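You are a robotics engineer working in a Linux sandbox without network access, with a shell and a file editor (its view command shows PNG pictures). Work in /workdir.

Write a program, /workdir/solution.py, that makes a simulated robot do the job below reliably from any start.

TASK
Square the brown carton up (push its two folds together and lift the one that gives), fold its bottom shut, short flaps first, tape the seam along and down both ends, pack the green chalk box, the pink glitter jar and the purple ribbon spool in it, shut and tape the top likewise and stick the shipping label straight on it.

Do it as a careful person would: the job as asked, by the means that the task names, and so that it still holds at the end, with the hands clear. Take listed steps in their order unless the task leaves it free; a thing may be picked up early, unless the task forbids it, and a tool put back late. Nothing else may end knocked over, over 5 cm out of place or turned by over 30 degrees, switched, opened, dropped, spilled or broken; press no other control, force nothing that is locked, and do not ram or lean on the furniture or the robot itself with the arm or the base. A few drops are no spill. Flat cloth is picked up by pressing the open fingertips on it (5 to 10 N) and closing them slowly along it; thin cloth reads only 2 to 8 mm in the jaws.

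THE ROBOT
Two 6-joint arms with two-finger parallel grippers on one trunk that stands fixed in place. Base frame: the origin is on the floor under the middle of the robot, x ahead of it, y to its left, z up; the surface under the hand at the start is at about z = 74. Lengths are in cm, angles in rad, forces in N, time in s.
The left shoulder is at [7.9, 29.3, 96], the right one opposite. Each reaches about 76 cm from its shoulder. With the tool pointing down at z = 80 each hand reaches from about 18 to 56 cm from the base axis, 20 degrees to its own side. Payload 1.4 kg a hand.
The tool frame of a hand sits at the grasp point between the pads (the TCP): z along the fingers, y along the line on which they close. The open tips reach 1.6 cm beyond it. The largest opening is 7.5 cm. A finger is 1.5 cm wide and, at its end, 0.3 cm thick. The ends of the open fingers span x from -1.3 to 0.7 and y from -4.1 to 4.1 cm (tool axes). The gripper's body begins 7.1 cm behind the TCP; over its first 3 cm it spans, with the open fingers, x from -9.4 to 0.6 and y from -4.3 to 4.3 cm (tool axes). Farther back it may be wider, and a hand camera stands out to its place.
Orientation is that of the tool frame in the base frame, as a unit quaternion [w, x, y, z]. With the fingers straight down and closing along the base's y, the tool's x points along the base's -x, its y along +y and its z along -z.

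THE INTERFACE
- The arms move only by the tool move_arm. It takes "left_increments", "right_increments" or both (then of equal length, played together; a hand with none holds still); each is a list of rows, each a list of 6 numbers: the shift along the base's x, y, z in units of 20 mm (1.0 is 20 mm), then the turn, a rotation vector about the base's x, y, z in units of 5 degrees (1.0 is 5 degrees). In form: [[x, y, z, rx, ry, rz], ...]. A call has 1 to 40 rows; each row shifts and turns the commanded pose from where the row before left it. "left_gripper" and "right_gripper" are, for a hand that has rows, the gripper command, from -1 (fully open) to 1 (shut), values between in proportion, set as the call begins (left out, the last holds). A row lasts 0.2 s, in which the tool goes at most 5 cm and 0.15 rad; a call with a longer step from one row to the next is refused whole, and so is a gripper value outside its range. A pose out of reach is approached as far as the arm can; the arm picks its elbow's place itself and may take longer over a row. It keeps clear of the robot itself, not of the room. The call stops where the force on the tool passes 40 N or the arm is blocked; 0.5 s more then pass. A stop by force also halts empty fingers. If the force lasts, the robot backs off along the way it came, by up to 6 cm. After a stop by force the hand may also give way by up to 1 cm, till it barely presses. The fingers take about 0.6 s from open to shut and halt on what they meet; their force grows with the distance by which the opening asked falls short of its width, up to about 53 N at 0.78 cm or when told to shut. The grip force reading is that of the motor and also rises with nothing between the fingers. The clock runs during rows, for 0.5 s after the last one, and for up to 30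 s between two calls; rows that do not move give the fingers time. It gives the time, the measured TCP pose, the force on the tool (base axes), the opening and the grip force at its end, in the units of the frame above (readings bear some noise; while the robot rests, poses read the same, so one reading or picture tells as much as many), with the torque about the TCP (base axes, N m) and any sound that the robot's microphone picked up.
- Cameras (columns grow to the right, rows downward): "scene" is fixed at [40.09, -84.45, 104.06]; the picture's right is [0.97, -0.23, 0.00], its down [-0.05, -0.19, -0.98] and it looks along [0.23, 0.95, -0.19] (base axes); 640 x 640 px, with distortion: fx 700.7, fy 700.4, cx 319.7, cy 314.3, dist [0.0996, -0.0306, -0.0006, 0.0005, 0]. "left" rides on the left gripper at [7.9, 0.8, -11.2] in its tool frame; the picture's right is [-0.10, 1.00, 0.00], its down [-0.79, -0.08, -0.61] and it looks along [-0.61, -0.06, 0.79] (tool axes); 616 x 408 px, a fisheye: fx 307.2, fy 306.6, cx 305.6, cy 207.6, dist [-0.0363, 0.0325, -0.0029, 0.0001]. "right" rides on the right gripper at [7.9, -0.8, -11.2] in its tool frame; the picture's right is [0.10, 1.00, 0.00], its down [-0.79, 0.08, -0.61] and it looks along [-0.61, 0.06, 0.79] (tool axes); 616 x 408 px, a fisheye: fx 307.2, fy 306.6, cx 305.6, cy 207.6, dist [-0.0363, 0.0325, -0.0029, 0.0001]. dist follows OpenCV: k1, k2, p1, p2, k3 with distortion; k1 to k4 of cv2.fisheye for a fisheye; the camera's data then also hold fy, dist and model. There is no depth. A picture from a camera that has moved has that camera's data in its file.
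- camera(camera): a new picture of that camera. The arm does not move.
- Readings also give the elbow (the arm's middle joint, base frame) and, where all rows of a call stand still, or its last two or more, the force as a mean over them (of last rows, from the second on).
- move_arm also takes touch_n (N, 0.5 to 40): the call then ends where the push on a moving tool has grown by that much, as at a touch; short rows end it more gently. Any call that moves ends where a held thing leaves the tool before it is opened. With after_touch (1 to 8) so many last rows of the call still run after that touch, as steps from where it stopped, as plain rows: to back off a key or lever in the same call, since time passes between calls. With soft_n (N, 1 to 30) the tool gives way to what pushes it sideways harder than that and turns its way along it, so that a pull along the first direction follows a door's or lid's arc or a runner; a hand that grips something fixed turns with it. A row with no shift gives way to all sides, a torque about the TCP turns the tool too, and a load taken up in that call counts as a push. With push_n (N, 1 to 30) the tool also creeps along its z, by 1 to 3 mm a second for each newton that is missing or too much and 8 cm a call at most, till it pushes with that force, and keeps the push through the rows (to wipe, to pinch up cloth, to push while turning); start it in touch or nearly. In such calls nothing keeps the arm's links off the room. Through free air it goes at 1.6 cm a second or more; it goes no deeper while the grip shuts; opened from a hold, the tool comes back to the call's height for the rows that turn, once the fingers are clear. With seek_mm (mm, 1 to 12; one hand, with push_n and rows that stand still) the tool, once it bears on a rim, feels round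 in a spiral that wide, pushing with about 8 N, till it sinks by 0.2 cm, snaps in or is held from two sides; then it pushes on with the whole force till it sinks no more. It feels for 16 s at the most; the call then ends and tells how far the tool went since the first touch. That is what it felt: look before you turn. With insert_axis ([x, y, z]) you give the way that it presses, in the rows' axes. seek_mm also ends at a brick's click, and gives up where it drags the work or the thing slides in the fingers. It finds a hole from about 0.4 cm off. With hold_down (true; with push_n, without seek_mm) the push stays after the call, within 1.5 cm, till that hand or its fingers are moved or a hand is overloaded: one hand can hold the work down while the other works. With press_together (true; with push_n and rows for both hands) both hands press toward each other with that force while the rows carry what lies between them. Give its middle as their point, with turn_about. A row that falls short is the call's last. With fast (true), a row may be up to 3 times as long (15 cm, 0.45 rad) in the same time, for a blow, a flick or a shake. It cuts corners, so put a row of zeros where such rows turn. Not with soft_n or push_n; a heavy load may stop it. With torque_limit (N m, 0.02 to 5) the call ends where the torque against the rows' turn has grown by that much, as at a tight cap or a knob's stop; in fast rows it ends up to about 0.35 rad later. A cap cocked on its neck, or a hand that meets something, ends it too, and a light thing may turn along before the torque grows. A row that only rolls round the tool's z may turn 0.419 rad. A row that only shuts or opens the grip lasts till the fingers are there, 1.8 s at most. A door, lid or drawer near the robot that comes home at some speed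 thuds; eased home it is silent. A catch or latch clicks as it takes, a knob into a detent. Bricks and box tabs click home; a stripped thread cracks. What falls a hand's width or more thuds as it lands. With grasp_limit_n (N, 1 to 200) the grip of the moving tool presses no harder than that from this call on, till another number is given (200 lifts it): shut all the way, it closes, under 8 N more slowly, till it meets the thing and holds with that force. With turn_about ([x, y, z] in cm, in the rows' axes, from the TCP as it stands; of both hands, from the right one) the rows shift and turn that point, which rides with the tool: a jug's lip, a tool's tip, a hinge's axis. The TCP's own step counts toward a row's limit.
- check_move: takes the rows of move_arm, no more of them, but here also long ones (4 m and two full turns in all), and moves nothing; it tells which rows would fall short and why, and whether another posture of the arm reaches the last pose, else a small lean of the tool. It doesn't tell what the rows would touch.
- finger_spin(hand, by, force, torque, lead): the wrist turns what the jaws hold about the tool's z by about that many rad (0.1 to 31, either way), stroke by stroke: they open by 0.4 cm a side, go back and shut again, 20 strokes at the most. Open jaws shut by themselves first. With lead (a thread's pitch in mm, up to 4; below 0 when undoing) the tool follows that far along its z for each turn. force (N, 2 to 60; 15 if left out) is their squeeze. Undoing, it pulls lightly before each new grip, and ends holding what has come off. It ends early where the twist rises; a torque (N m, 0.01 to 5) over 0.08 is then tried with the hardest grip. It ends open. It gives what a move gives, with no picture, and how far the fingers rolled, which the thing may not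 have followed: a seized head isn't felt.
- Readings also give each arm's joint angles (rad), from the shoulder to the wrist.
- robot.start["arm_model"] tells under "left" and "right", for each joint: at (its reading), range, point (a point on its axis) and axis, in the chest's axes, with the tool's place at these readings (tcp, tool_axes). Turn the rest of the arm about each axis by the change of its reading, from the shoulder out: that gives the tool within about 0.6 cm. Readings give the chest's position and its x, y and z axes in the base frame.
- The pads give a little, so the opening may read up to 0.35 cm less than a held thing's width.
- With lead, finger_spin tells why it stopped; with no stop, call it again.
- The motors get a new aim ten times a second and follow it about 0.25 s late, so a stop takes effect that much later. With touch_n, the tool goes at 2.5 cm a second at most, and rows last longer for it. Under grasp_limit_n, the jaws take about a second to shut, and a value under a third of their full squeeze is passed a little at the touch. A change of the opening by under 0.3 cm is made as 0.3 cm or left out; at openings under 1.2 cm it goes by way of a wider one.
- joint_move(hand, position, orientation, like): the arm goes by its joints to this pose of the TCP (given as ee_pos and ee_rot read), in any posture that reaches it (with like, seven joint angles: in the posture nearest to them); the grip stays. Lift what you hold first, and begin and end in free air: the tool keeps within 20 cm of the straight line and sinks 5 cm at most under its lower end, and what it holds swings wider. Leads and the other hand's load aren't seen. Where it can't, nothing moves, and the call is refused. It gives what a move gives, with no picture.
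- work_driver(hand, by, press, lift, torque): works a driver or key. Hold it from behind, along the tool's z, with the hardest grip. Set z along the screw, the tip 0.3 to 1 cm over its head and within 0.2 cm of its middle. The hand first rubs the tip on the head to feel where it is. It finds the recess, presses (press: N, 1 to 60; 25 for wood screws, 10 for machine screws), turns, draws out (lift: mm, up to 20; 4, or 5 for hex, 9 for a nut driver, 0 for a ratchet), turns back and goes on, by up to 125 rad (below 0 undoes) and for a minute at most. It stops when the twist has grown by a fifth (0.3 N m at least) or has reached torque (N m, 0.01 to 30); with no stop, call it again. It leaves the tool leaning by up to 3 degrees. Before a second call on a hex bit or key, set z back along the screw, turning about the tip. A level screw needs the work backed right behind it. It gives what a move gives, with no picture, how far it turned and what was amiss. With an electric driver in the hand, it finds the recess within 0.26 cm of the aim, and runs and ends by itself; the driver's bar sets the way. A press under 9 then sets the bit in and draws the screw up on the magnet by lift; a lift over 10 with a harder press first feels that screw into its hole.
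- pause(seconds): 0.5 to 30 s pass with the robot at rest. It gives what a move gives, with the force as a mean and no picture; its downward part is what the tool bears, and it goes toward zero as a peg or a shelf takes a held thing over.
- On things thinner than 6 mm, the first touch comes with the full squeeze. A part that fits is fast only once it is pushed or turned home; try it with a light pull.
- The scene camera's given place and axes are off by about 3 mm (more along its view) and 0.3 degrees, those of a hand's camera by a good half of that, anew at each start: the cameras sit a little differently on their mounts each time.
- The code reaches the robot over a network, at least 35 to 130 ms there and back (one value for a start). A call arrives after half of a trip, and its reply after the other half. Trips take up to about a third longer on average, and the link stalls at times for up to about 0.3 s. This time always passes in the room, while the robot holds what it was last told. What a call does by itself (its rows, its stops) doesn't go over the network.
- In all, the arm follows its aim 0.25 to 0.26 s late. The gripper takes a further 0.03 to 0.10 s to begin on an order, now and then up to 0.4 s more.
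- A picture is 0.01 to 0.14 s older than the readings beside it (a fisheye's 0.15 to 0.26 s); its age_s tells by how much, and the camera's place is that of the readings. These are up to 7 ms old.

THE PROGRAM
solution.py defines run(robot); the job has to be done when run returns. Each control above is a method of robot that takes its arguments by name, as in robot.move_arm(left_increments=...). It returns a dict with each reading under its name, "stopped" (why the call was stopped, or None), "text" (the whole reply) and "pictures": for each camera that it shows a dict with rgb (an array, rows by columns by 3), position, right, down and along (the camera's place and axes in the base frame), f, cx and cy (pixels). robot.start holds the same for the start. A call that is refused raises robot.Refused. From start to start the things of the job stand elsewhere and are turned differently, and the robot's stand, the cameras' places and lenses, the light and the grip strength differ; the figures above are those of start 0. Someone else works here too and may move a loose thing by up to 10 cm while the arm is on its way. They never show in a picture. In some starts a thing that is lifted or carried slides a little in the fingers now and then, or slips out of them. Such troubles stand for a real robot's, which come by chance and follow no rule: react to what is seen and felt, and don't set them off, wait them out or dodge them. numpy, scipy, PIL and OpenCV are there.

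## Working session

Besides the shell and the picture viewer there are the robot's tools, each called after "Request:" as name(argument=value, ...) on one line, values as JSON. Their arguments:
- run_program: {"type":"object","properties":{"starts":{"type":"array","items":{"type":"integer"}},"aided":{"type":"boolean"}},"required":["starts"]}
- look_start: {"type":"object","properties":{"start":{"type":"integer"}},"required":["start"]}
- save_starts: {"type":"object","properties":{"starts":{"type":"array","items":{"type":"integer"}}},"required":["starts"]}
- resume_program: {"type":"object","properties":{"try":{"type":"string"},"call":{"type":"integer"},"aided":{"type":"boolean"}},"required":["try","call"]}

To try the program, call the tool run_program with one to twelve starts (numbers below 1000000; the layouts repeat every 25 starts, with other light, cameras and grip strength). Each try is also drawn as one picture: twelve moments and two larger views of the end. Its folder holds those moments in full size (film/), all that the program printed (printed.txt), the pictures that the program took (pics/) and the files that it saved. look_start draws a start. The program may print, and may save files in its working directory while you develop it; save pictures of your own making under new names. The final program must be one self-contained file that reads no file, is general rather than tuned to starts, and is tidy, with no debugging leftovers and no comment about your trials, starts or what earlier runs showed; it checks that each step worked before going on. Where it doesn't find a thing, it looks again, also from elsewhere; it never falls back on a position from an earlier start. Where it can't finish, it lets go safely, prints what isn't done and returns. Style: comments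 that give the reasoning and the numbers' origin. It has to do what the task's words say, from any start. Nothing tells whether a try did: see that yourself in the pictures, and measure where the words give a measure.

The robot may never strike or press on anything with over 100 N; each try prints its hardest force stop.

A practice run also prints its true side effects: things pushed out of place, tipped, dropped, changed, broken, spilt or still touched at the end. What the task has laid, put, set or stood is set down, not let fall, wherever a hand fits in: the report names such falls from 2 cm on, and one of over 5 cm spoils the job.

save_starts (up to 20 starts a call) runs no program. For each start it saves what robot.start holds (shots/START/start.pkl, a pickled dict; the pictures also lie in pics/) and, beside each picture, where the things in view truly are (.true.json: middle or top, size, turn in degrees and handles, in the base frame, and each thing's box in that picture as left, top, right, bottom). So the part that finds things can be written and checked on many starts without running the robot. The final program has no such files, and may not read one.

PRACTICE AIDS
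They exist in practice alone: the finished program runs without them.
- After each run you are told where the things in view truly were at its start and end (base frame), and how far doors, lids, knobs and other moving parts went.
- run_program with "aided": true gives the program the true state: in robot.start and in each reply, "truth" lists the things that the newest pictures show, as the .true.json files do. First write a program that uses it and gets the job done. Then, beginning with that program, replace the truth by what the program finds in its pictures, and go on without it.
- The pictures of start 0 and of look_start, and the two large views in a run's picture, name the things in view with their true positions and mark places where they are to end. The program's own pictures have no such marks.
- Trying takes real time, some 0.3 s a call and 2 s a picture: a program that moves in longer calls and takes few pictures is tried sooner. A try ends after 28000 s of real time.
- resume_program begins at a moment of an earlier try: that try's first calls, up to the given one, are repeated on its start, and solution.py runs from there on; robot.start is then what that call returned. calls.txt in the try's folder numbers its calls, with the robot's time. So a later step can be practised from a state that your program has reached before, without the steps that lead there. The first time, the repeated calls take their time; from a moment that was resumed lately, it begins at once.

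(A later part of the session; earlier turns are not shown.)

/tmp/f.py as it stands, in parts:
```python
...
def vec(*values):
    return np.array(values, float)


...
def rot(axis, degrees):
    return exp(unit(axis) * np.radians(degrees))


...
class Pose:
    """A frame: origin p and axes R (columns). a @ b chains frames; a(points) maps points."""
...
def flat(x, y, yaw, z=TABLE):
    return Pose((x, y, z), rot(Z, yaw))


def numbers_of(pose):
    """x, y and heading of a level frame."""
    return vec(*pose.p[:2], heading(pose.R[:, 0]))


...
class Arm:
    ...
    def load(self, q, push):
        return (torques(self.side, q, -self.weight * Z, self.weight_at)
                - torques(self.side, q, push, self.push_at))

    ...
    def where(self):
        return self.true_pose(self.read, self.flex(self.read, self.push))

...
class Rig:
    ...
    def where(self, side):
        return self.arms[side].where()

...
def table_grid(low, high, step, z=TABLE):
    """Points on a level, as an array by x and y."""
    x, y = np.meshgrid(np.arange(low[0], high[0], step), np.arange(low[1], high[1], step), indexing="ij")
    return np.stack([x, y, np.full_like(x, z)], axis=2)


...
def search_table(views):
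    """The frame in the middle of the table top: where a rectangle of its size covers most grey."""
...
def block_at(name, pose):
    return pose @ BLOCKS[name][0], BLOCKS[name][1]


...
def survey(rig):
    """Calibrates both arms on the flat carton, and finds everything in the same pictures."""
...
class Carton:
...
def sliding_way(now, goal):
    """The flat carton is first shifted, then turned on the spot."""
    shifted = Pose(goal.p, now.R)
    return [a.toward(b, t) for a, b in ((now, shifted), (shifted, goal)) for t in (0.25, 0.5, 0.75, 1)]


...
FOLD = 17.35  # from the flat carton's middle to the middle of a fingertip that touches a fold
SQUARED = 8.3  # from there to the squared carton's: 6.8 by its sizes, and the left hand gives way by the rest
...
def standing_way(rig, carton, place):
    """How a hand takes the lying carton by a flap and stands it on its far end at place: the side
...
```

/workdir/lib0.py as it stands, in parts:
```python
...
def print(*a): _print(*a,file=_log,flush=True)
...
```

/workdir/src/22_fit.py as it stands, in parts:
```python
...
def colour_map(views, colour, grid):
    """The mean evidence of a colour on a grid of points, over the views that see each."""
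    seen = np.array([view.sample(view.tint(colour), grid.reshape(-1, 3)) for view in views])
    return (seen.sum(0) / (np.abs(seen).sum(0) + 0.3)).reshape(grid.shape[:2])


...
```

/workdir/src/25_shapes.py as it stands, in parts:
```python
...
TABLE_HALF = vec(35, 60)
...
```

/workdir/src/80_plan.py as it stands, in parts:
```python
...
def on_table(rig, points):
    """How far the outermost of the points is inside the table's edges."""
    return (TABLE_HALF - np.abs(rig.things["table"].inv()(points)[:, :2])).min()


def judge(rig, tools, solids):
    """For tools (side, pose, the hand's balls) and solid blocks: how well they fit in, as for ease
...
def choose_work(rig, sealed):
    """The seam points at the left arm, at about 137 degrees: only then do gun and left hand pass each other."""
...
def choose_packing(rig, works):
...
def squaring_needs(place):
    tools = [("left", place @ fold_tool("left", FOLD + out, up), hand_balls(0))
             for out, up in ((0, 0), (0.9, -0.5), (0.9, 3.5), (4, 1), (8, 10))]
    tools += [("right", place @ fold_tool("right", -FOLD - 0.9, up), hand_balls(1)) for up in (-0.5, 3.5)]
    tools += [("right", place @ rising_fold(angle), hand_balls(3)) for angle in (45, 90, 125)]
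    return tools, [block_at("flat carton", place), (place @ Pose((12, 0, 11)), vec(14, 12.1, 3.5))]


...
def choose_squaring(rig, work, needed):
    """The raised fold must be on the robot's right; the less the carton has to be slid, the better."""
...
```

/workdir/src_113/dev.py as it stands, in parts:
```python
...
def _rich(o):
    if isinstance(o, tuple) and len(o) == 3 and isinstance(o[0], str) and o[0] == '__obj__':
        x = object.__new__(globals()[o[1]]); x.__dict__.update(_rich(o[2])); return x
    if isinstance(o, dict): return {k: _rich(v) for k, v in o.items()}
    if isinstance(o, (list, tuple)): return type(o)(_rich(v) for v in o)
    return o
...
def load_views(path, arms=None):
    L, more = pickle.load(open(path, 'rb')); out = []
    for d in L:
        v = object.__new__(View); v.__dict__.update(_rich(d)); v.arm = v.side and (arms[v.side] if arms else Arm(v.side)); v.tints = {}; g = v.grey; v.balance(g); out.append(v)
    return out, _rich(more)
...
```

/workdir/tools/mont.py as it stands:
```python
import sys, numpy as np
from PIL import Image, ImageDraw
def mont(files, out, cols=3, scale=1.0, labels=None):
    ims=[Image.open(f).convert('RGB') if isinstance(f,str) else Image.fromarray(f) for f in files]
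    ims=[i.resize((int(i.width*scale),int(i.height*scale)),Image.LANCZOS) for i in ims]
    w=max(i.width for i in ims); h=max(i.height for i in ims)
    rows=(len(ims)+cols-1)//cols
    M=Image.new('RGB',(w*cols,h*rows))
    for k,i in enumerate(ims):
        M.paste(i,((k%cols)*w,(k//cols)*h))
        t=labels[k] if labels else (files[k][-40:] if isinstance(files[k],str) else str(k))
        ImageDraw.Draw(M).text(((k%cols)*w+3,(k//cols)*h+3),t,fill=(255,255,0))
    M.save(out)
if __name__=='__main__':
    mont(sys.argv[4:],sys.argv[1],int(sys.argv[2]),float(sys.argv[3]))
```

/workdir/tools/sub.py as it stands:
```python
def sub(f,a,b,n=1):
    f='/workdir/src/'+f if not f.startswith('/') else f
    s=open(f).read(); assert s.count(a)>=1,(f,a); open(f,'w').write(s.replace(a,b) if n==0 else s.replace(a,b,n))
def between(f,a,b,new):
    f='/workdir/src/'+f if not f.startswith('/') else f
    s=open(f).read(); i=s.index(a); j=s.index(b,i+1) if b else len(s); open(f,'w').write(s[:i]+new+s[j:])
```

```bash
cd /workdir; cat runs/131_start222/log.txt; ls runs/131_start222; grep -n "def search_table" -A32 src/*.py
```

```text
  sees flat carton [ 49.  -28.4  76.6] 0.89 3
  scenes [np.float64(1.0)]
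calibration 21 [184, 183, 181] 0.38 [ 48.5 -28.4  71.8]
  sees leaflet [ 69.8 -33.7   2.1] 0.6 21
  sees feeder [61.7  4.7 17.8] 0.78 21
  sees gun [ 64.4 -63.6  21.5] 0.68 21
  sees chalk box [34.5  1.9 -2.1] 0.72 21
  sees ribbon spool [49.1 -4.   0. ] 0.77 21
  sees glitter jar [44.4  5.9  0. ] 0.57 21
offset [-0.7  0.7  0. ]
CKPT 1 40 67.1
===== 1 make room
calls.txt
ckpt_1.pkl
film
film.png
log.txt
pics
printed.txt
solution.py
survey.pkl
src/25_shapes.py:95:def search_table(views):
src/25_shapes.py-96-    """The frame in the middle of the table top: where a rectangle of its size covers most grey."""
src/25_shapes.py-97-    grid, found = table_grid(vec(0, -130), vec(130, 90), 1.0), []
src/25_shapes.py-98-    for yaw in range(-6, 7):
src/25_shapes.py-99-        turned = grid @ rot(Z, yaw).T
src/25_shapes.py-100-        cover = uniform_filter(colour_map(views, "table", turned), (2 * TABLE_HALF).astype(int) - 1, mode="constant")
src/25_shapes.py-101-        found.append((cover.max(), *turned[np.unravel_index(cover.argmax(), cover.shape)][:2], yaw))
src/25_shapes.py-102-    return flat(*max(found)[1:])
```

```bash
cd /workdir; cat > /tmp/t2.py <<'E'
exec(open('/workdir/tools/dev.py').read())
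job,off,ever=_rich(pickle.load(open('/workdir/runs/131_start222/ckpt_1.pkl','rb'))[1])
rig=job.rig
print({k:numbers_of(v) for k,v in rig.things.items()})
works, working = zip(*(choose_work(rig, sealed) for sealed in (False, True)))
packing, pk = choose_packing(rig, works)
swept = np.vstack([*working, pk])
now=rig.things['flat carton']; opts=[]
for numbers in product(range(42, 56, 3), range(-31, -6, 3), (numbers_of(now)[2], *range(70, 126, 11))):
    place=flat(*numbers)
    tools, solids = squaring_needs(place)
    if on_table(rig, place(np.array([X, -X]) * (FOLD + 1))) > 2 and place.R[1, 0] > 0.8:
        solids += [block_at("flat carton", pose) for pose in sliding_way(now, place)[1:-1]]
        s,sw=judge(rig,tools,solids); opts.append((s,numbers,sw is None))
opts.sort(reverse=True)
for o in opts[:25]:
    w=standing_way(rig, Carton(flat(*o[1]) @ Pose(SQUARED * X)), works[0]); print(o, w and w[0])
print(choose_squaring(rig,works[0],swept)[0])
E
time python3 /tmp/t2.py; grep -h "place to\|leaflet" runs/*start{122,147,172,197}/log.txt | head -40
```

```text
{'flat carton': array([ 48.5, -28.4,  71.8]), 'table': array([105.4,  68.4,   6. ]), 'leaflet': array([ 69.8, -33.7,   2.1]), 'feeder': array([61.7,  4.7, 17.8]), 'gun': array([ 64.4, -63.6,  21.5]), 'chalk box': array([34.5,  1.9, -2.1]), 'ribbon spool': array([49.1, -4. ,  0. ]), 'glitter jar': array([44.4,  5.9,  0. ])}
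  place to fold and tape [ 50.5 -13.  137. ] -11.37
  place to fold and tape [ 53. -13. 137.] -10.85
  place to pack [42.  0. 70.] -12.87
  sees leaflet [ 69.3 -33.3   1.4] 0.61 20
  place to fold and tape [ 46.5 -16.  137. ] 1.03
  place to fold and tape [ 50. -13. 137.] 1.07
  place to pack [38. -2. 50.] 0.92
  place to square the carton [ 42. -16.  92.] 0.57
  place to fold and tape [ 46.5 -13.  137. ] 1.12
  place to fold and tape [ 50. -13. 137.] 1.07
  place to pack [38. -2. 50.] 1.08
  place to square the carton [ 42. -16.  92.] 0.65
  place to lay the gun [ 62.  -62.9  24. ] 1.11
  sees leaflet [ 69.3 -33.7   1.5] 0.63 20
  place to fold and tape [ 47.5 -13.  137. ] 1.01
  place to fold and tape [ 50.  -14.5 137. ] 1.11
  place to pack [36. -4. 50.] 0.9
  place to square the carton [ 42. -16.  92.] 0.57
  place to lay the gun [ 62.  -62.9  24. ] 1.11Traceback (most recent call last):
  File "/tmp/t2.py", line 18, in <module>
    print(choose_squaring(rig,works[0],swept)[0])
          ~~~~~~~~~~~~~~~^^^^^^^^^^^^^^^^^^^^
  File "/workdir/src/80_plan.py", line 151, in choose_squaring
    return choose("square the carton", fit_for)
  File "/workdir/src/80_plan.py", line 40, in choose
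    raise Trouble(f"there is no room to {what}")
Trouble: there is no room to square the carton

real	0m15.066s
user	0m15.159s
sys	0m0.075s
grep: runs/*start147/log.txt: No such file or directory
grep: runs/*start197/log.txt: No such file or directory
```

```bash
cd /workdir; cat src/25_shapes.py; grep -n "table" src/20_view.py src/22_fit.py | head -30; grep -n '"table"\]' src/*.py; ls runs/*/survey.pkl | wc -l; du -sh runs; df -h /workdir | tail -1
```

```text
# ---------------------------------------------------------------- the things on the table
# Each has its origin on the table; the sizes (cm) are measured in calibrated pictures.

def cuboid(low, high):
    return np.array([(x, y, z) for x in (low[0], high[0]) for y in (low[1], high[1]) for z in (low[2], high[2])], float)


def drum(radius, low, high):
    return np.vstack([circle(radius, low), circle(radius, high)])


ITEMS = {"chalk box": vec(8.8, 5.2, 2.4), "glitter jar": vec(4.6, 4.6, 3.6), "ribbon spool": vec(5.2, 5.2, 2.8)}
LABEL = cuboid((-5, -3.1, 7.5), (5, 3.1, 7.5))
SHAPES = {
    "flat carton": [(cuboid((-16.7, -12, 0.5), (16.7, 12, 1.1)), "card")],
    "gun": [(drum(5.5, 0.5, 5.3) + (-10.5, 6.2, 0), "orange"), (circle(3.75, 5.3) + (-10.5, 6.2, 0), "blue"),
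            (cuboid((-29.8, 2.3, 1.3), (-17, 4.4, 4.5)), "blue")],
    "chalk box": [(cuboid((-4.4, -2.6, 0), (4.4, 2.6, 2.4)), "green"),
                  (cuboid((-3.9, -2.1, 2.4), (3.9, 2.1, 2.4)), None)],
    # The feeder's origin is under the label's middle, with x away from the robot.
    "feeder": [(cuboid((-1.4, -6, 0), (9.2, 6, 7.3)), "slate"), (LABEL, "white")],
    "leaflet": [(np.array([(x, y, z) for x, z in ((0, 0), (13.4, 26.5)) for y in (-21, 21)]), "white")],
}
# To search for each: a colour of it, that colour's middle in its frame and width, and headings to try.
CLUES = {"flat carton": ("card", (0, 0, 1), 24, (0, 45, 90, 135)),
         "gun": ("orange", (-10.5, 6.2, 4.5), 10, range(0, 360, 5)),
         "chalk box": ("green", (0, 0, 1.8), 7, (0, 45, 90, 135)),
         "feeder": ("slate", (4, 0, 5), 12, (-40, 0, 40)),
         "leaflet": ("white", (3, 0, 6), 24, (-15, 0, 15))}
# The block that each takes up, in its own frame.
BLOCKS = {"flat carton": (Pose((0, 0, 0.65)), vec(17, 12.1, 0.65)),
          "gun": (Pose((-14.2, 5.1, 2.9)), vec(15.7, 6.6, 2.9)),
          "feeder": (Pose((3.9, 0, 3.8)), vec(5.4, 6, 3.8)), "label": (Pose(7.4 * Z), vec(5, 3.1, 0.3)),
          "leaflet": (Pose((13.8, 0, 9.6), rot(Y, 26.8)), vec(8, 21, 15)),
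          **{name: (Pose(size[2] / 2 * Z), size / 2) for name, size in ITEMS.items()}}
TABLE_HALF = vec(35, 60)
EVERYWHERE = vec(20, -90), vec(95, 45)


def posed(pose, parts):
    return [(pose(points), colour) for points, colour in parts]


def refine(views, name, guesses):
    """The pose, near the guesses, in which a thing's shape fits the views best, and how well."""
    points = np.vstack([points for points, _ in SHAPES[name]])
    middle = (points.min(0) + points.max(0)) / 2
    centres = np.array([guess(middle) for guess in guesses])
    radius = 1.1 * np.linalg.norm(points - middle, axis=1).max() + 2 + np.ptp(centres, axis=0).max() / 2
    patches = patches_of(views, centres.mean(0), radius, 8 if name == "leaflet" else 4)  # no one view shows all of that
    if not patches:
        return guesses[0], 0.0

    def pose(x, y, yaw):
        return flat(x, y, yaw) @ Pose(-middle * (1, 1, 0))

    numbers, quality = fit(patches, lambda *numbers: posed(pose(*numbers), SHAPES[name]),
                           [numbers_of(guess @ Pose(middle)) for guess in guesses],
                           vec(radius / 8, radius / 8, 10))
    return pose(*numbers), quality


def search_round(views, name, area, taken):
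    """The jar is nearly as grey as the table, so both round things are found by the rim of their
    top. The spool's has a purple ring (log B/G over 0.1), the jar's no colour at all; a ring
    printed on the leaflet is lighter and yellower than that."""
    radius = ITEMS[name][0] / 2
    for place, share in rims(views, radius, TABLE + ITEMS[name][2], area):
        top = place + np.vstack([circle(part * radius, 0) for part in (0.2, 0.5, 0.72, 0.8, 0.88)])
        looks = [[view.sample(channel, top) for channel in (view.light, *view.chroma.transpose(2, 0, 1))]
                 for view in views if view.sample(1.0 - view.hidden, top).mean() > 0.6]
        if looks and all(to_block(vec(*place, radius - 0.5)[None], *block) > 0 for block in taken):
            light, purple, colourful = np.median(
                [(np.median(light), np.percentile(blue, 85), np.percentile(np.abs([red, blue]), 85))
                 for light, red, blue in looks], 0)
            grey = purple < 0.05 and colourful < 0.12 and (light < 1.1 or purple > -0.035)
            if purple > 0.06 if name == "ribbon spool" else grey:
                return flat(*place[:2], 0), share
    return None, 0.0


def search(views, name, area=EVERYWHERE, taken=()):
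    """Looks for a thing all over an area, but not in the blocks that are taken by others.
    Returns its pose and how well it fits there."""
    if name not in SHAPES:
        return search_round(views, name, area, taken)
    colour, middle, size, headings = CLUES[name]
    found = [refine(views, name, [flat(*place[:2], yaw) @ Pose(vec(-1, -1, 0) * middle) for yaw in headings])
             for place in blots(views, colour, TABLE + middle[2], size, area)]
    return max(found, key=lambda found: found[1], default=(None, 0.0))


def search_table(views):
    """The frame in the middle of the table top: where a rectangle of its size covers most grey."""
    grid, found = table_grid(vec(0, -130), vec(130, 90), 1.0), []
    for yaw in range(-6, 7):
        turned = grid @ rot(Z, yaw).T
        cover = uniform_filter(colour_map(views, "table", turned), (2 * TABLE_HALF).astype(int) - 1, mode="constant")
        found.append((cover.max(), *turned[np.unravel_index(cover.argmax(), cover.shape)][:2], yaw))
    return flat(*max(found)[1:])
src/20_view.py:5:# Colours as (log R/G, log B/G) against the grey table, which takes out the light and the
src/20_view.py:63:        """Measures colours against the table's, or against last where too little of it is in view."""
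src/20_view.py:65:        spots = table_grid(vec(35, -60), vec(65, 25), 1.0).reshape(-1, 3)
src/20_view.py:81:            if name == "white":  # 1.5 times as bright as the table and more; the closing fills in print
src/20_view.py:83:            elif name == "table":
src/20_view.py:114:        """Red less blue: high on card, about nil on the grey table and on the card's dark edges."""
src/20_view.py:131:def table_grid(low, high, step, z=TABLE):
src/22_fit.py:97:    grid = table_grid(*area, step, z)
src/22_fit.py:106:    knots, reach = table_grid(*area, 8 * step, z), int(radius / step) + 3
src/30_calib.py:130:    rig.things["table"] = search_table(views)
src/80_plan.py:19:    return (TABLE_HALF - np.abs(rig.things["table"].inv()(points)[:, :2])).min()
src/80_plan.py:112:    corner = rig.things["table"]((6 - TABLE_HALF[0], TABLE_HALF[1] - 6, 0))
121
18G	runs
/dev/vda        252G   20G   62G  24% /
```

```bash
cd /workdir; cat src/20_view.py; grep -n "def dump_views" -A12 src/dev.py
```

```text
# ---------------------------------------------------------------- pictures

# Colours as (log R/G, log B/G) against the grey table, which takes out the light and the
# camera's cast, and the angle (degrees) by which a pixel's hue may differ. Read off pictures.
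TINTS = {"card": (0.21, -0.31, 12), "orange": (0.42, -0.8, 12), "blue": (-0.47, 0.42, 20),
         "green": (-0.6, -0.27, 20), "slate": (-0.08, 0.12, 35)}


class View:
    """A picture and its camera: projection both ways, and where each colour is."""

    def __init__(self, picture, arm=None, reading=None):
        self.rgb = np.asarray(picture["rgb"])[..., :3]
        self.focal = vec(picture["f"], picture.get("fy", picture["f"]))
        self.centre = vec(picture["cx"], picture["cy"])
        self.dist = np.array(picture.get("dist", np.zeros(5)), float)
        self.fisheye = picture.get("model") == "fisheye"
        self.pose = Pose(picture["position"], np.column_stack([picture[k] for k in ("right", "down", "along")]))
        self.arm = arm
        if arm is not None:
            self.mount = reading.inv() @ self.pose
            self.q, self.flex = arm.read, arm.flex(arm.read, arm.push)
            self.pose = self.placed(arm.error)
        self.hidden = np.zeros(self.rgb.shape[:2], np.uint8)
        self.tints = {}

    def placed(self, error):
        return self.arm.true_pose(self.q, self.flex, error) @ self.mount

    def project(self, points, pose=None):
        pose = pose or self.pose
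        local, k = (np.atleast_2d(points) - pose.p) @ pose.R, self.dist
        if self.fisheye:
            r = np.hypot(local[:, 0], local[:, 1]) + 1e-9
            t = np.minimum(np.arctan2(r, local[:, 2]), 1.6)
            xy = local[:, :2] * (t * np.polyval([k[3], k[2], k[1], k[0], 1], t * t) / r)[:, None]
        else:
            xy = np.clip(local[:, :2] / np.maximum(local[:, 2:], 1e-3), -1.2, 1.2)
            a, b = xy.T
            r2 = a * a + b * b
            xy = xy * np.polyval([k[4], k[1], k[0], 1], r2)[:, None] + np.column_stack(
                [2 * k[2] * a * b + k[3] * (r2 + 2 * a * a), k[2] * (r2 + 2 * b * b) + 2 * k[3] * a * b])
        return xy * self.focal + self.centre

    def sample(self, channel, points):
        """A channel's values where points appear; nil outside the picture."""
        return map_coordinates(channel, self.project(points).T[::-1], order=1)

    def hide(self, groups):
        """Marks what the arms cover. groups: lists of balls, each list a convex piece."""
        for balls in groups:
            rays = balls[:, :3] - self.pose.p
            far = np.linalg.norm(rays, axis=1)
            seen = (rays @ self.pose.R[:, 2] > 0.3 * far) & (far > balls[:, 3] + 1)
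            if seen.any():
                radii = self.focal[0] * np.tan(np.arcsin(balls[seen, 3] / far[seen]).clip(0, 0.8))
                rims = self.project(balls[seen, :3])[:, None] + radii[:, None, None] * circle(1, 0, 12)[:, :2]
                cv2.fillConvexPoly(self.hidden, cv2.convexHull(rims.reshape(-1, 2).astype(np.int32)), 1)

    def balance(self, last):
        """Measures colours against the table's, or against last where too little of it is in view."""
        rgb = gaussian_filter(self.rgb.astype(np.float32), (0.7, 0.7, 0)) + 3
        spots = table_grid(vec(35, -60), vec(65, 25), 1.0).reshape(-1, 3)
        seen = np.column_stack([self.sample(rgb[..., k] * (1 - self.hidden), spots) for k in range(3)])
        # Only spots that are bright and nearly grey count; how nearly, depends on whether the cast is known.
        cast, spread = (1, 1.35) if last is None else (last / last[1], 1.12)
        seen = seen[(seen.min(1) > 60) & (seen.max(1) < spread * (seen / cast).min(1))]
        self.grey = last
        if len(seen) > 300 or last is None:
            seen = seen if len(seen) else np.full((1, 3), 140.0)
            self.grey = np.median(seen[seen[:, 1] > 0.7 * np.percentile(seen[:, 1], 80)], 0)  # shadows left out
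        rgb /= self.grey
        self.light, self.chroma = rgb[..., 1], np.log(rgb[..., ::2] / rgb[..., 1:2])

    def tint(self, name):
        """For each pixel: 1 where it has that colour, -1 where it has another, 0 where one cannot tell."""
        if name not in self.tints:
            strength = np.linalg.norm(self.chroma, axis=2)
            if name == "white":  # 1.5 times as bright as the table and more; the closing fills in print
                score = 6 * (cv2.morphologyEx(self.light, cv2.MORPH_CLOSE, np.ones((5, 5))) - 1.25 - strength)
            elif name == "table":
                score = np.minimum(25 * (0.09 - strength), 6 * np.minimum(self.light - 0.45, 1.3 - self.light))
            else:
                *colour, spread = TINTS[name]
                basis = np.array([colour, (-colour[1], colour[0])])
                along, across = (self.chroma @ basis.T / np.dot(colour, colour)).transpose(2, 0, 1)
                off = np.degrees(np.abs(np.arctan2(across, along)))
                score = np.minimum(4 * along - (3 if name == "orange" else 2), 3 * (1 - off / spread))
                if name == "slate":
                    score = np.minimum(score, 8 * (0.7 - self.light))
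            black = (self.light < 0.5) & (strength < 0.09) | (self.light < 0.1)  # grippers, print, the lens's rim
            self.tints[name] = np.where(black | (self.hidden > 0), 0, np.clip(score, -1, 1)).astype(np.float32)
        return self.tints[name]

    def edges(self, channel, points, outward, along, reach, least):
        """For points on a model's edges: the pixel within reach px where channel drops most
        on the way out, the edge's normal in the picture, and whether the drop is over least."""
        pixels = self.project(points)
        tangent = self.project(points + 0.1 * along) - pixels
        normal = tangent[:, ::-1] * (1, -1) / (np.linalg.norm(tangent, axis=1)[:, None] + 1e-9)
        normal *= np.sign(((self.project(points + 0.1 * outward) - pixels) * normal).sum(1))[:, None]
        t = np.arange(-reach - 2, reach + 2.01, 0.5)
        track = pixels[:, None] + normal[:, None] * t[None, :, None]
        values = map_coordinates(channel, [track[..., 1], track[..., 0]], order=1, cval=np.nan)
        drop = np.nan_to_num(values[:, :-4] - values[:, 4:])
        i, rows = np.clip(drop.argmax(1), 1, drop.shape[1] - 2), np.arange(len(points))
        a, b, c = drop[rows, i - 1], drop[rows, i], drop[rows, i + 1]
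        offset = t[i + 2] + 0.5 * np.clip((a - c) / (2 * (a - 2 * b + c) - 1e-9), -1, 1)
        return pixels + normal * offset[:, None], normal, b > least

    def brown(self):
        """Red less blue: high on card, about nil on the grey table and on the card's dark edges."""
        rgb = self.rgb.astype(np.float32)
        return gaussian_filter(rgb[..., 0] - rgb[..., 2], 0.7)


def sample_edges(segments, spacing=0.7):
    """(start, end, outward) segments as points with their outward and along directions."""
    points, outward, along = [], [], []
    for a, b, out in segments:
        a, b = np.asarray(a, float), np.asarray(b, float)
        for t in np.linspace(0, 1, int(np.linalg.norm(b - a) / spacing) + 2):
            points.append(a + t * (b - a))
            outward.append(out)
            along.append(unit(b - a))
    return np.array(points), np.array(outward, float), np.array(along)


def table_grid(low, high, step, z=TABLE):
    """Points on a level, as an array by x and y."""
    x, y = np.meshgrid(np.arange(low[0], high[0], step), np.arange(low[1], high[1], step), indexing="ij")
    return np.stack([x, y, np.full_like(x, z)], axis=2)


def circle(radius, z, count=24):
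    turn = np.linspace(0, 360, count, endpoint=False)
    return np.column_stack([radius * cosd(turn), radius * sind(turn), np.full(count, z)])
81:def dump_views(path, views, **more):
82-    pickle.dump(([{**{k: _plain(x) for k, x in v.__dict__.items() if k not in ('arm','tints','light','chroma')}, 'side': v.arm and v.arm.side} for v in views], _plain(more)), open(path, 'wb'))
83-def load_views(path, arms=None):
84-    L, more = pickle.load(open(path, 'rb')); out = []
85-    for d in L:
86-        v = object.__new__(View); v.__dict__.update(_rich(d)); v.arm = v.side and (arms[v.side] if arms else Arm(v.side)); v.tints = {}; g = v.grey; v.balance(g); out.append(v)
87-    return out, _rich(more)
88-PIV={'front bottom flap':(0,-7.15,-5.1),'back bottom flap':(0,7.15,-5.1),'front top flap':(0,-7.15,5.1),'back top flap':(0,7.15,5.1),
89-     'right bottom flap':(-10.17,0,-4.7),'left bottom flap':(10.17,0,-4.7),'right top flap':(-10.17,0,4.7),'left top flap':(10.17,0,4.7)}
90-OFFSET=vec(0,0,0)
91-def true_box(rig):
92-    T=rig.robot.truth; k=[n for n in PIV if n in T]; A=[PIV[n] for n in k]; B=[T[n]['pivot'] for n in k]
93-    for n,p in (('brown carton',(0,-7.15,0)),('back wall',(0,7.15,0)),('right wall',(-10.17,0,0)),('left wall',(10.17,0,0))):
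```

```bash
cd /workdir; sed -n 80,125p src/22_fit.py; cat > /tmp/t3.py <<'E'
exec(open('/workdir/tools/dev.py').read())
import re
out={}
fs=sorted(glob.glob('/workdir/runs/*/survey.pkl'))
k=int(sys.argv[1])
for f in fs[k::2]:
    d=os.path.dirname(f)
    try:
        views,more=load_views(f)
        o=_rich(pickle.load(open(d+'/ckpt_1.pkl','rb'))[1]); rig=o[0].rig; off=o[1]
    except Exception as e: print(d,'skip',repr(e)[:60]); continue
    grid=table_grid(vec(0,-130),vec(130,90),1.0)
    out[os.path.basename(d)]=dict(map=colour_map(views,'table',grid).astype(np.float16),things={n:numbers_of(p) for n,p in rig.things.items()},off=off,now=numbers_of(search_table(views)))
pickle.dump(out,open(f'/tmp/tables{k}.pkl','wb'))
E
(python3 /tmp/t3.py 0 & python3 /tmp/t3.py 1; wait) 2>&1 | tail; python3 - <<'E'
import pickle,numpy as np
np.set_printoptions(precision=1,suppress=True)
D={**pickle.load(open('/tmp/tables0.pkl','rb')),**pickle.load(open('/tmp/tables1.pkl','rb'))}
by={}
for n,d in D.items(): by.setdefault(int(n.split('start')[1])%25,[]).append((n,d))
for k in sorted(by): print(k,' | '.join('%s %.0f %.0f %.0f'%(n.split('start')[1],*(d['now']-np.r_[d['off'][:2],0])) for n,d in by[k]), 'leaflet',by[k][0][1]['things']['leaflet'])
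E
```

```text
def colour_map(views, colour, grid):
    """The mean evidence of a colour on a grid of points, over the views that see each."""
    seen = np.array([view.sample(view.tint(colour), grid.reshape(-1, 3)) for view in views])
    return (seen.sum(0) / (np.abs(seen).sum(0) + 0.3)).reshape(grid.shape[:2])


def peaks(grid, score, apart, least):
    """The grid points, best first, that have the highest score within apart steps."""
    found = np.argwhere((score == maximum_filter(score, int(apart))) & (score > least))
    return [(grid[i, j], score[i, j]) for i, j in sorted(found, key=lambda peak: -score[tuple(peak)])]


def blots(views, colour, z, size, area):
    """The three likeliest places where a blot of a colour and about that size lies on a level."""
    step = min(1.0, size / 12)
    grid = table_grid(*area, step, z)
    score = gaussian_filter(np.maximum(colour_map(views, colour, grid), 0), size / 3 / step, mode="constant")
    return [place for place, _ in peaks(grid, score, size / step, max(0.02, 0.3 * score.max()))[:3]]


def rims(views, radius, z, area):
    """The places where a level circle of that radius follows edges in the views, light on dark
    or dark on light, each with the share of the circle that does."""
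    step = 0.12  # a pixel at the usual distance
    knots, reach = table_grid(*area, 8 * step, z), int(radius / step) + 3

    def fine(values):
        """Only every eighth point is projected, to save time."""
        return cv2.resize(values.reshape(*knots.shape[:2], -1).astype(np.float32), None, fx=8, fy=8)

    def round_ring(values, weights=1):
        return cv2.filter2D(values, -1, (ring * weights).astype(np.float32), borderType=cv2.BORDER_CONSTANT)

    offsets = step * (np.arange(-reach, reach + 1)[:, None] + 1j * np.arange(-reach, reach + 1))
    ring = np.exp(-((np.abs(offsets) - radius) / step) ** 2)
    ring /= ring.sum()
    # Doubled angles make the sense of an edge immaterial.
    doubled, total, cover = 2 * np.angle(offsets), 0, 0
    for view in views:
        source = fine(view.project(knots.reshape(-1, 3)))
        light, seen = (cv2.remap(channel, source, None, cv2.INTER_LINEAR)
                       for channel in (view.light, 1 - view.hidden.astype(np.float32)))
        a, b = np.gradient(cv2.GaussianBlur(np.log(light + 0.05), (7, 7), 0.8))
        # A step of 3 % in brightness, about the grain's height, counts half.
/workdir/runs/066_start11 skip FileNotFoundError(2, 'No such file or directory')
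/workdir/runs/066_start18 skip FileNotFoundError(2, 'No such file or directory')
/workdir/runs/066_start24 skip FileNotFoundError(2, 'No such file or directory')
/workdir/runs/066_start1 skip FileNotFoundError(2, 'No such file or directory')
/workdir/runs/066_start16 skip FileNotFoundError(2, 'No such file or directory')
/workdir/runs/066_start19 skip FileNotFoundError(2, 'No such file or directory')
/workdir/runs/066_start6 skip FileNotFoundError(2, 'No such file or directory')
0 100 63 -17 1 | 100 63 -17 1 | 150 63 -17 1 | 175 63 -16 2 | 200 63 -16 2 | 200 63 -17 1 | 100 63 -17 1 | 175 63 -17 1 leaflet [ 75.9 -15.8   2.6]
1 101 68 -17 -1 | 101 68 -17 -1 | 101 68 -17 -1 | 151 68 -17 0 leaflet [ 78.9 -20.1  -6.1]
2 102 73 -22 1 | 152 73 -22 1 | 102 73 -22 1 | 177 73 -22 1 leaflet [ 86.5 -23.5   2.8]
3 178 63 -17 -2 | 153 63 -17 -1 | 3 63 -17 -1 | 103 63 -18 -1 | 153 63 -18 -1 leaflet [ 75.1 -18.   -4.6]
4 104 58 -17 1 | 104 58 -17 1 | 129 58 -17 0 | 154 58 -17 0 leaflet [ 70.8 -15.2   1.6]
5 105 68 -32 -1 | 105 68 -33 0 | 105 68 -32 -1 | 155 68 -32 -1 | 180 68 -33 0 leaflet [ 80.  -31.8   5.4]
6 106 58 -23 0 | 106 58 -23 0 | 106 58 -23 0 | 106 58 -23 0 | 156 58 -23 1 | 181 58 -24 1 | 131 58 -23 1 leaflet [ 71.7 -12.3  -0.7]
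7 132 68 -12 0 | 157 68 -12 0 | 107 68 -12 1 | 107 68 -12 1 | 182 68 -12 0 leaflet [78.8 -7.7 -1.5]
8 8 63 -23 -1 | 8 63 -23 -1 | 8 63 -23 -1 | 108 63 -23 -1 | 183 63 -23 -1 | 8 63 -23 -1 | 108 63 -23 -1 | 158 63 -23 -1 leaflet [ 76.8 -23.    0.6]
9 109 68 -23 0 | 109 68 -22 0 | 159 68 -23 0 | 184 68 -22 0 leaflet [ 76.  -21.8  13.8]
10 110 63 -23 0 | 110 63 -23 0 | 160 63 -22 -1 leaflet [ 71.2 -30.6  14. ]
11 111 68 -32 0 | 161 68 -32 0 | 111 68 -32 0 | 136 68 -32 0 | 211 68 -32 0 | 161 68 -32 0 | 211 68 -32 0 leaflet [ 80.2 -36.5   1.4]
12 112 68 -16 0 | 162 68 -18 1 leaflet [ 76.5 -18.5  -1.3]
13 13 63 -12 0 | 113 63 -12 0 | 163 62 -12 -1 | 188 63 -12 0 | 13 63 -12 0 | 13 63 -12 0 leaflet [ 74.5 -18.1   8.6]
14 114 58 -22 0 | 114 58 -22 0 | 164 58 -22 0 leaflet [ 68.8 -18.4 -10.2]
15 115 58 -23 0 | 115 58 -23 0 | 165 57 -23 -1 leaflet [ 72.3 -14.2   1.5]
16 16 68 -17 0 | 16 68 -17 0 | 166 68 -17 0 | 166 68 -17 0 | 16 68 -17 0 | 16 68 -17 0 | 116 68 -17 0 leaflet [ 76.9 -22.3  -7.3]
17 117 63 -17 1 | 167 63 -16 1 | 167 63 -17 1 leaflet [ 75.3 -15.9   1.2]
18 168 63 -27 1 | 118 63 -27 0 | 118 63 -27 0 | 193 63 -27 1 leaflet [ 75.  -22.1   6.6]
19 119 58 -16 1 | 169 58 -16 2 | 169 58 -17 1 | 119 58 -16 1 leaflet [ 67.9 -18.4   5.8]
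20 120 63 -16 1 | 120 63 -16 1 | 170 63 -16 0 leaflet [ 77.8 -15.3   3. ]
21 146 63 -27 0 | 171 63 -27 0 | 196 63 -27 0 | 121 63 -27 0 | 121 63 -27 1 | 121 63 -27 1 leaflet [ 75.6 -28.9   5.2]
22 122 63 -27 0 | 222 107 70 6 | 172 63 -27 0 leaflet [ 69.3 -33.3   1.4]
23 123 63 -18 0 | 123 63 -17 0 | 198 63 -17 0 leaflet [ 73.6 -20.2   6.6]
24 124 63 -32 -1 | 149 63 -33 0 | 174 63 -33 -1 leaflet [ 67.  -27.6 -10.4]
```

```bash
cd /workdir; rm -f view/a.png; python3 - <<'E'
import pickle,numpy as np,cv2
from scipy.ndimage import uniform_filter
D={**pickle.load(open('/tmp/tables0.pkl','rb')),**pickle.load(open('/tmp/tables1.pkl','rb'))}
ims=[]
res=[]
for n,d in D.items():
    m=d['map'].astype(float); c=uniform_filter(m,(69,119),mode='constant')
    x,y=np.meshgrid(np.arange(0,130),np.arange(-130,90),indexing='ij')
    P=np.array([v[:2] for k,v in d['things'].items() if k not in('table','gun')])
    ok=(np.abs(x[...,None]-P[:,0])<35).all(2)&(np.abs(y[...,None]-P[:,1])<60).all(2)
    c2=np.where(ok,c,-9); i=np.unravel_index(c2.argmax(),c.shape)
    far=np.hypot(x-x[i],y-y[i])>15
    res.append((round(c2.max()-np.where(far,c2,-9).max(),3),round(c2.max(),2),n,x[i],y[i],d['now'].round()))
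res.sort(key=lambda r:r[0])
for r in res[:8]: print(r)
print([r for r in res if '222' in r[2]])
names=[n for n in D if '222' in n]+[r[2] for r in res[:5]]
for n in names:
    im=(127+127*D[n]['map'].astype(float)[::-1,::-1]).astype(np.uint8); im=cv2.resize(im,None,fx=2,fy=2); cv2.putText(im,n,(5,15),0,0.5,255); ims.append(im)
cv2.imwrite('view/a.png',np.vstack([np.hstack(ims[:3]),np.hstack(ims[3:6])]))
E
```

```text
(np.float64(0.084), np.float64(0.32), '109_start165', np.int64(57), np.int64(-23), array([ 57., -23.,  -1.]))
(np.float64(0.091), np.float64(0.3), '093_start115', np.int64(57), np.int64(-23), array([ 57., -23.,   0.]))
(np.float64(0.092), np.float64(0.3), '095_start115', np.int64(57), np.int64(-23), array([ 57., -23.,   0.]))
(np.float64(0.093), np.float64(0.16), '131_start222', np.int64(62), np.int64(-26), array([106.,  70.,   6.]))
(np.float64(0.108), np.float64(0.21), '093_start114', np.int64(57), np.int64(-21), array([ 57., -21.,   0.]))
(np.float64(0.109), np.float64(0.21), '095_start114', np.int64(57), np.int64(-21), array([ 57., -21.,   0.]))
(np.float64(0.115), np.float64(0.09), '109_start160', np.int64(62), np.int64(-22), array([ 62., -22.,  -1.]))
(np.float64(0.125), np.float64(0.21), '110_start159', np.int64(67), np.int64(-23), array([ 67., -23.,   0.]))
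[(np.float64(0.093), np.float64(0.16), '131_start222', np.int64(62), np.int64(-26), array([106.,  70.,   6.]))]
```

View /workdir/view/a.png

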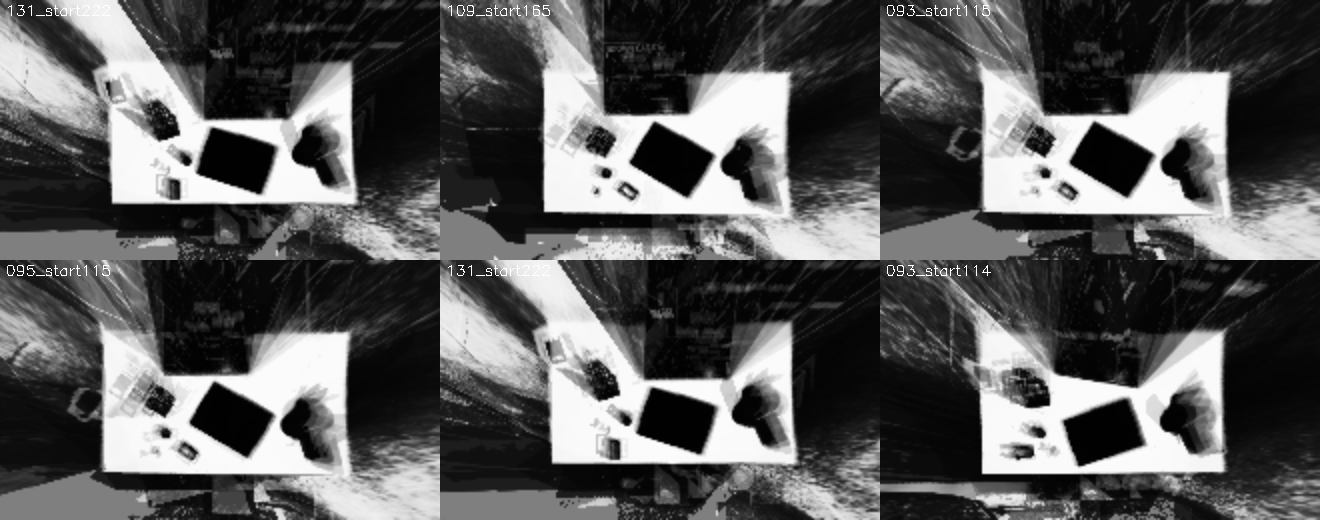

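```bash
cd /workdir; cat > /tmp/e.py <<'E'
exec(open('/workdir/tools/sub.py').read())
between('25_shapes.py','def search_table(views):',None,'''def search_table(views, carton):
    """The frame in the middle of the table top: where a rectangle of its size covers most grey.
    Walls and floor may be grey, too, so it also has to lie under the carton."""
    grid, found = table_grid(vec(0, -130), vec(130, 90), 1.0), []
    for yaw in range(-6, 7):
        turned = grid @ rot(Z, yaw).T
        cover = uniform_filter(colour_map(views, "table", turned), (2 * TABLE_HALF).astype(int) - 1, mode="constant")
        cover[(np.abs(turned - carton.p)[..., :2] > TABLE_HALF - 5).any(axis=2)] = -1
        found.append((cover.max(), *turned[np.unravel_index(cover.argmax(), cover.shape)][:2], yaw))
    return flat(*max(found)[1:])
''')
sub('30_calib.py','search_table(views)','search_table(views, rig.things["flat carton"])')
E
python3 /tmp/e.py; python3 - <<'E'
import pickle,numpy as np,cv2
from scipy.ndimage import uniform_filter
D={**pickle.load(open('/tmp/tables0.pkl','rb')),**pickle.load(open('/tmp/tables1.pkl','rb'))}
res=[];dd=[]
for n,d in D.items():
    m=d['map'].astype(float); c=uniform_filter(m,(69,119),mode='constant')
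    x,y=np.meshgrid(np.arange(0,130),np.arange(-130,90),indexing='ij')
    P=d['things']['flat carton']
    ok=(np.abs(x-P[0])<30)&(np.abs(y-P[1])<55)
    c2=np.where(ok,c,-9); i=np.unravel_index(c2.argmax(),c.shape)
    far=np.hypot(x-x[i],y-y[i])>15
    dd.append((x[i]-P[0],y[i]-P[1]))
    res.append((round(float(c2.max()-np.where(far,c2,-9).max()),3),round(float(c2.max()),2),n,int(x[i]),int(y[i]),d['now'].round()))
res.sort(key=lambda r:r[0])
for r in res[:6]: print(r)
print([r for r in res if abs(r[3]-r[5][0])+abs(r[4]-r[5][1])>3]); print(np.min(dd,0),np.max(dd,0))
E
```

```text
(0.084, 0.32, '109_start165', 57, -23, array([ 57., -23.,  -1.]))
(0.091, 0.3, '093_start115', 57, -23, array([ 57., -23.,   0.]))
(0.092, 0.3, '095_start115', 57, -23, array([ 57., -23.,   0.]))
(0.093, 0.16, '131_start222', 62, -26, array([106.,  70.,   6.]))
(0.108, 0.21, '093_start114', 57, -21, array([ 57., -21.,   0.]))
(0.109, 0.21, '095_start114', 57, -21, array([ 57., -21.,   0.]))
[(0.093, 0.16, '131_start222', 62, -26, array([106.,  70.,   6.]))]
[ 7.64586044 -7.57455874] [22.47414877  6.90557495]
```

```bash
cd /workdir; cat > tools/inside.py <<'E'
# for each run folder: the right-hand picture with the best view into the carton before the top is folded, plus last pictures
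import sys,glob,re,cv2,numpy as np,os
def nums(d,cam): return sorted(int(os.path.basename(f)[:3]) for f in glob.glob(f'{d}/pics/*_{cam}.png'))
for d in sys.argv[1:]:
    print(d, 'left',nums(d,'left')[-30:], '\n right',nums(d,'right')[-30:])
E
python3 tools/inside.py runs/130_start218 runs/130_start223; ls runs/130_start218/film runs/130_start223/film
```

```text
runs/130_start218 left [167, 199, 214, 239, 255, 271, 385, 399, 413, 426, 432, 438, 444, 450, 456, 469, 475, 480, 493, 499, 503, 516, 529, 551, 567, 583, 650, 656, 658, 692] 
 right [319, 322, 328, 333, 387, 401, 415, 428, 446, 471, 495, 518, 531, 553, 569, 585, 589, 591, 593, 596, 600, 652, 670, 694, 698, 700, 702, 705, 717, 719]
runs/130_start223 left [344, 350, 356, 368, 373, 386, 392, 397, 403, 409, 411, 413, 415, 427, 433, 439, 451, 455, 469, 475, 481, 494, 507, 529, 545, 561, 629, 635, 637, 674] 
 right [241, 248, 253, 305, 319, 333, 346, 388, 405, 429, 471, 496, 509, 531, 547, 563, 567, 569, 571, 576, 580, 631, 651, 676, 680, 682, 684, 690, 702, 704]
runs/130_start218/film:
00_0s.png
01_79s.png
02_238s.png
03_396s.png
04_548s.png
05_713s.png
06_871s.png
07_985s.png
08_1053s.png
09_1106s.png
10_1276s.png
11_1369s.png

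runs/130_start223/film:
00_0s.png
01_76s.png
02_214s.png
03_326s.png
04_473s.png
05_635s.png
06_767s.png
07_919s.png
08_1019s.png
09_1091s.png
10_1223s.png
11_1317s.png
```

```bash
cd /workdir; rm -f view/a.png; A=runs/130_start218/pics; B=runs/130_start223/pics; python3 tools/mont.py view/a.png 4 0.62 $A/432_left.png $A/438_left.png $A/444_left.png $A/450_left.png $A/456_left.png $A/471_right.png $A/495_right.png $A/518_right.png $A/531_right.png $B/388_right.png $B/392_left.png $B/397_left.png $B/403_left.png $B/405_right.png $B/409_left.png $B/411_left.png $B/413_left.png $B/415_left.png $B/427_left.png $B/429_right.png $B/433_left.png $B/451_left.png $B/471_right.png $B/496_right.png
```

```text
(no output)
```

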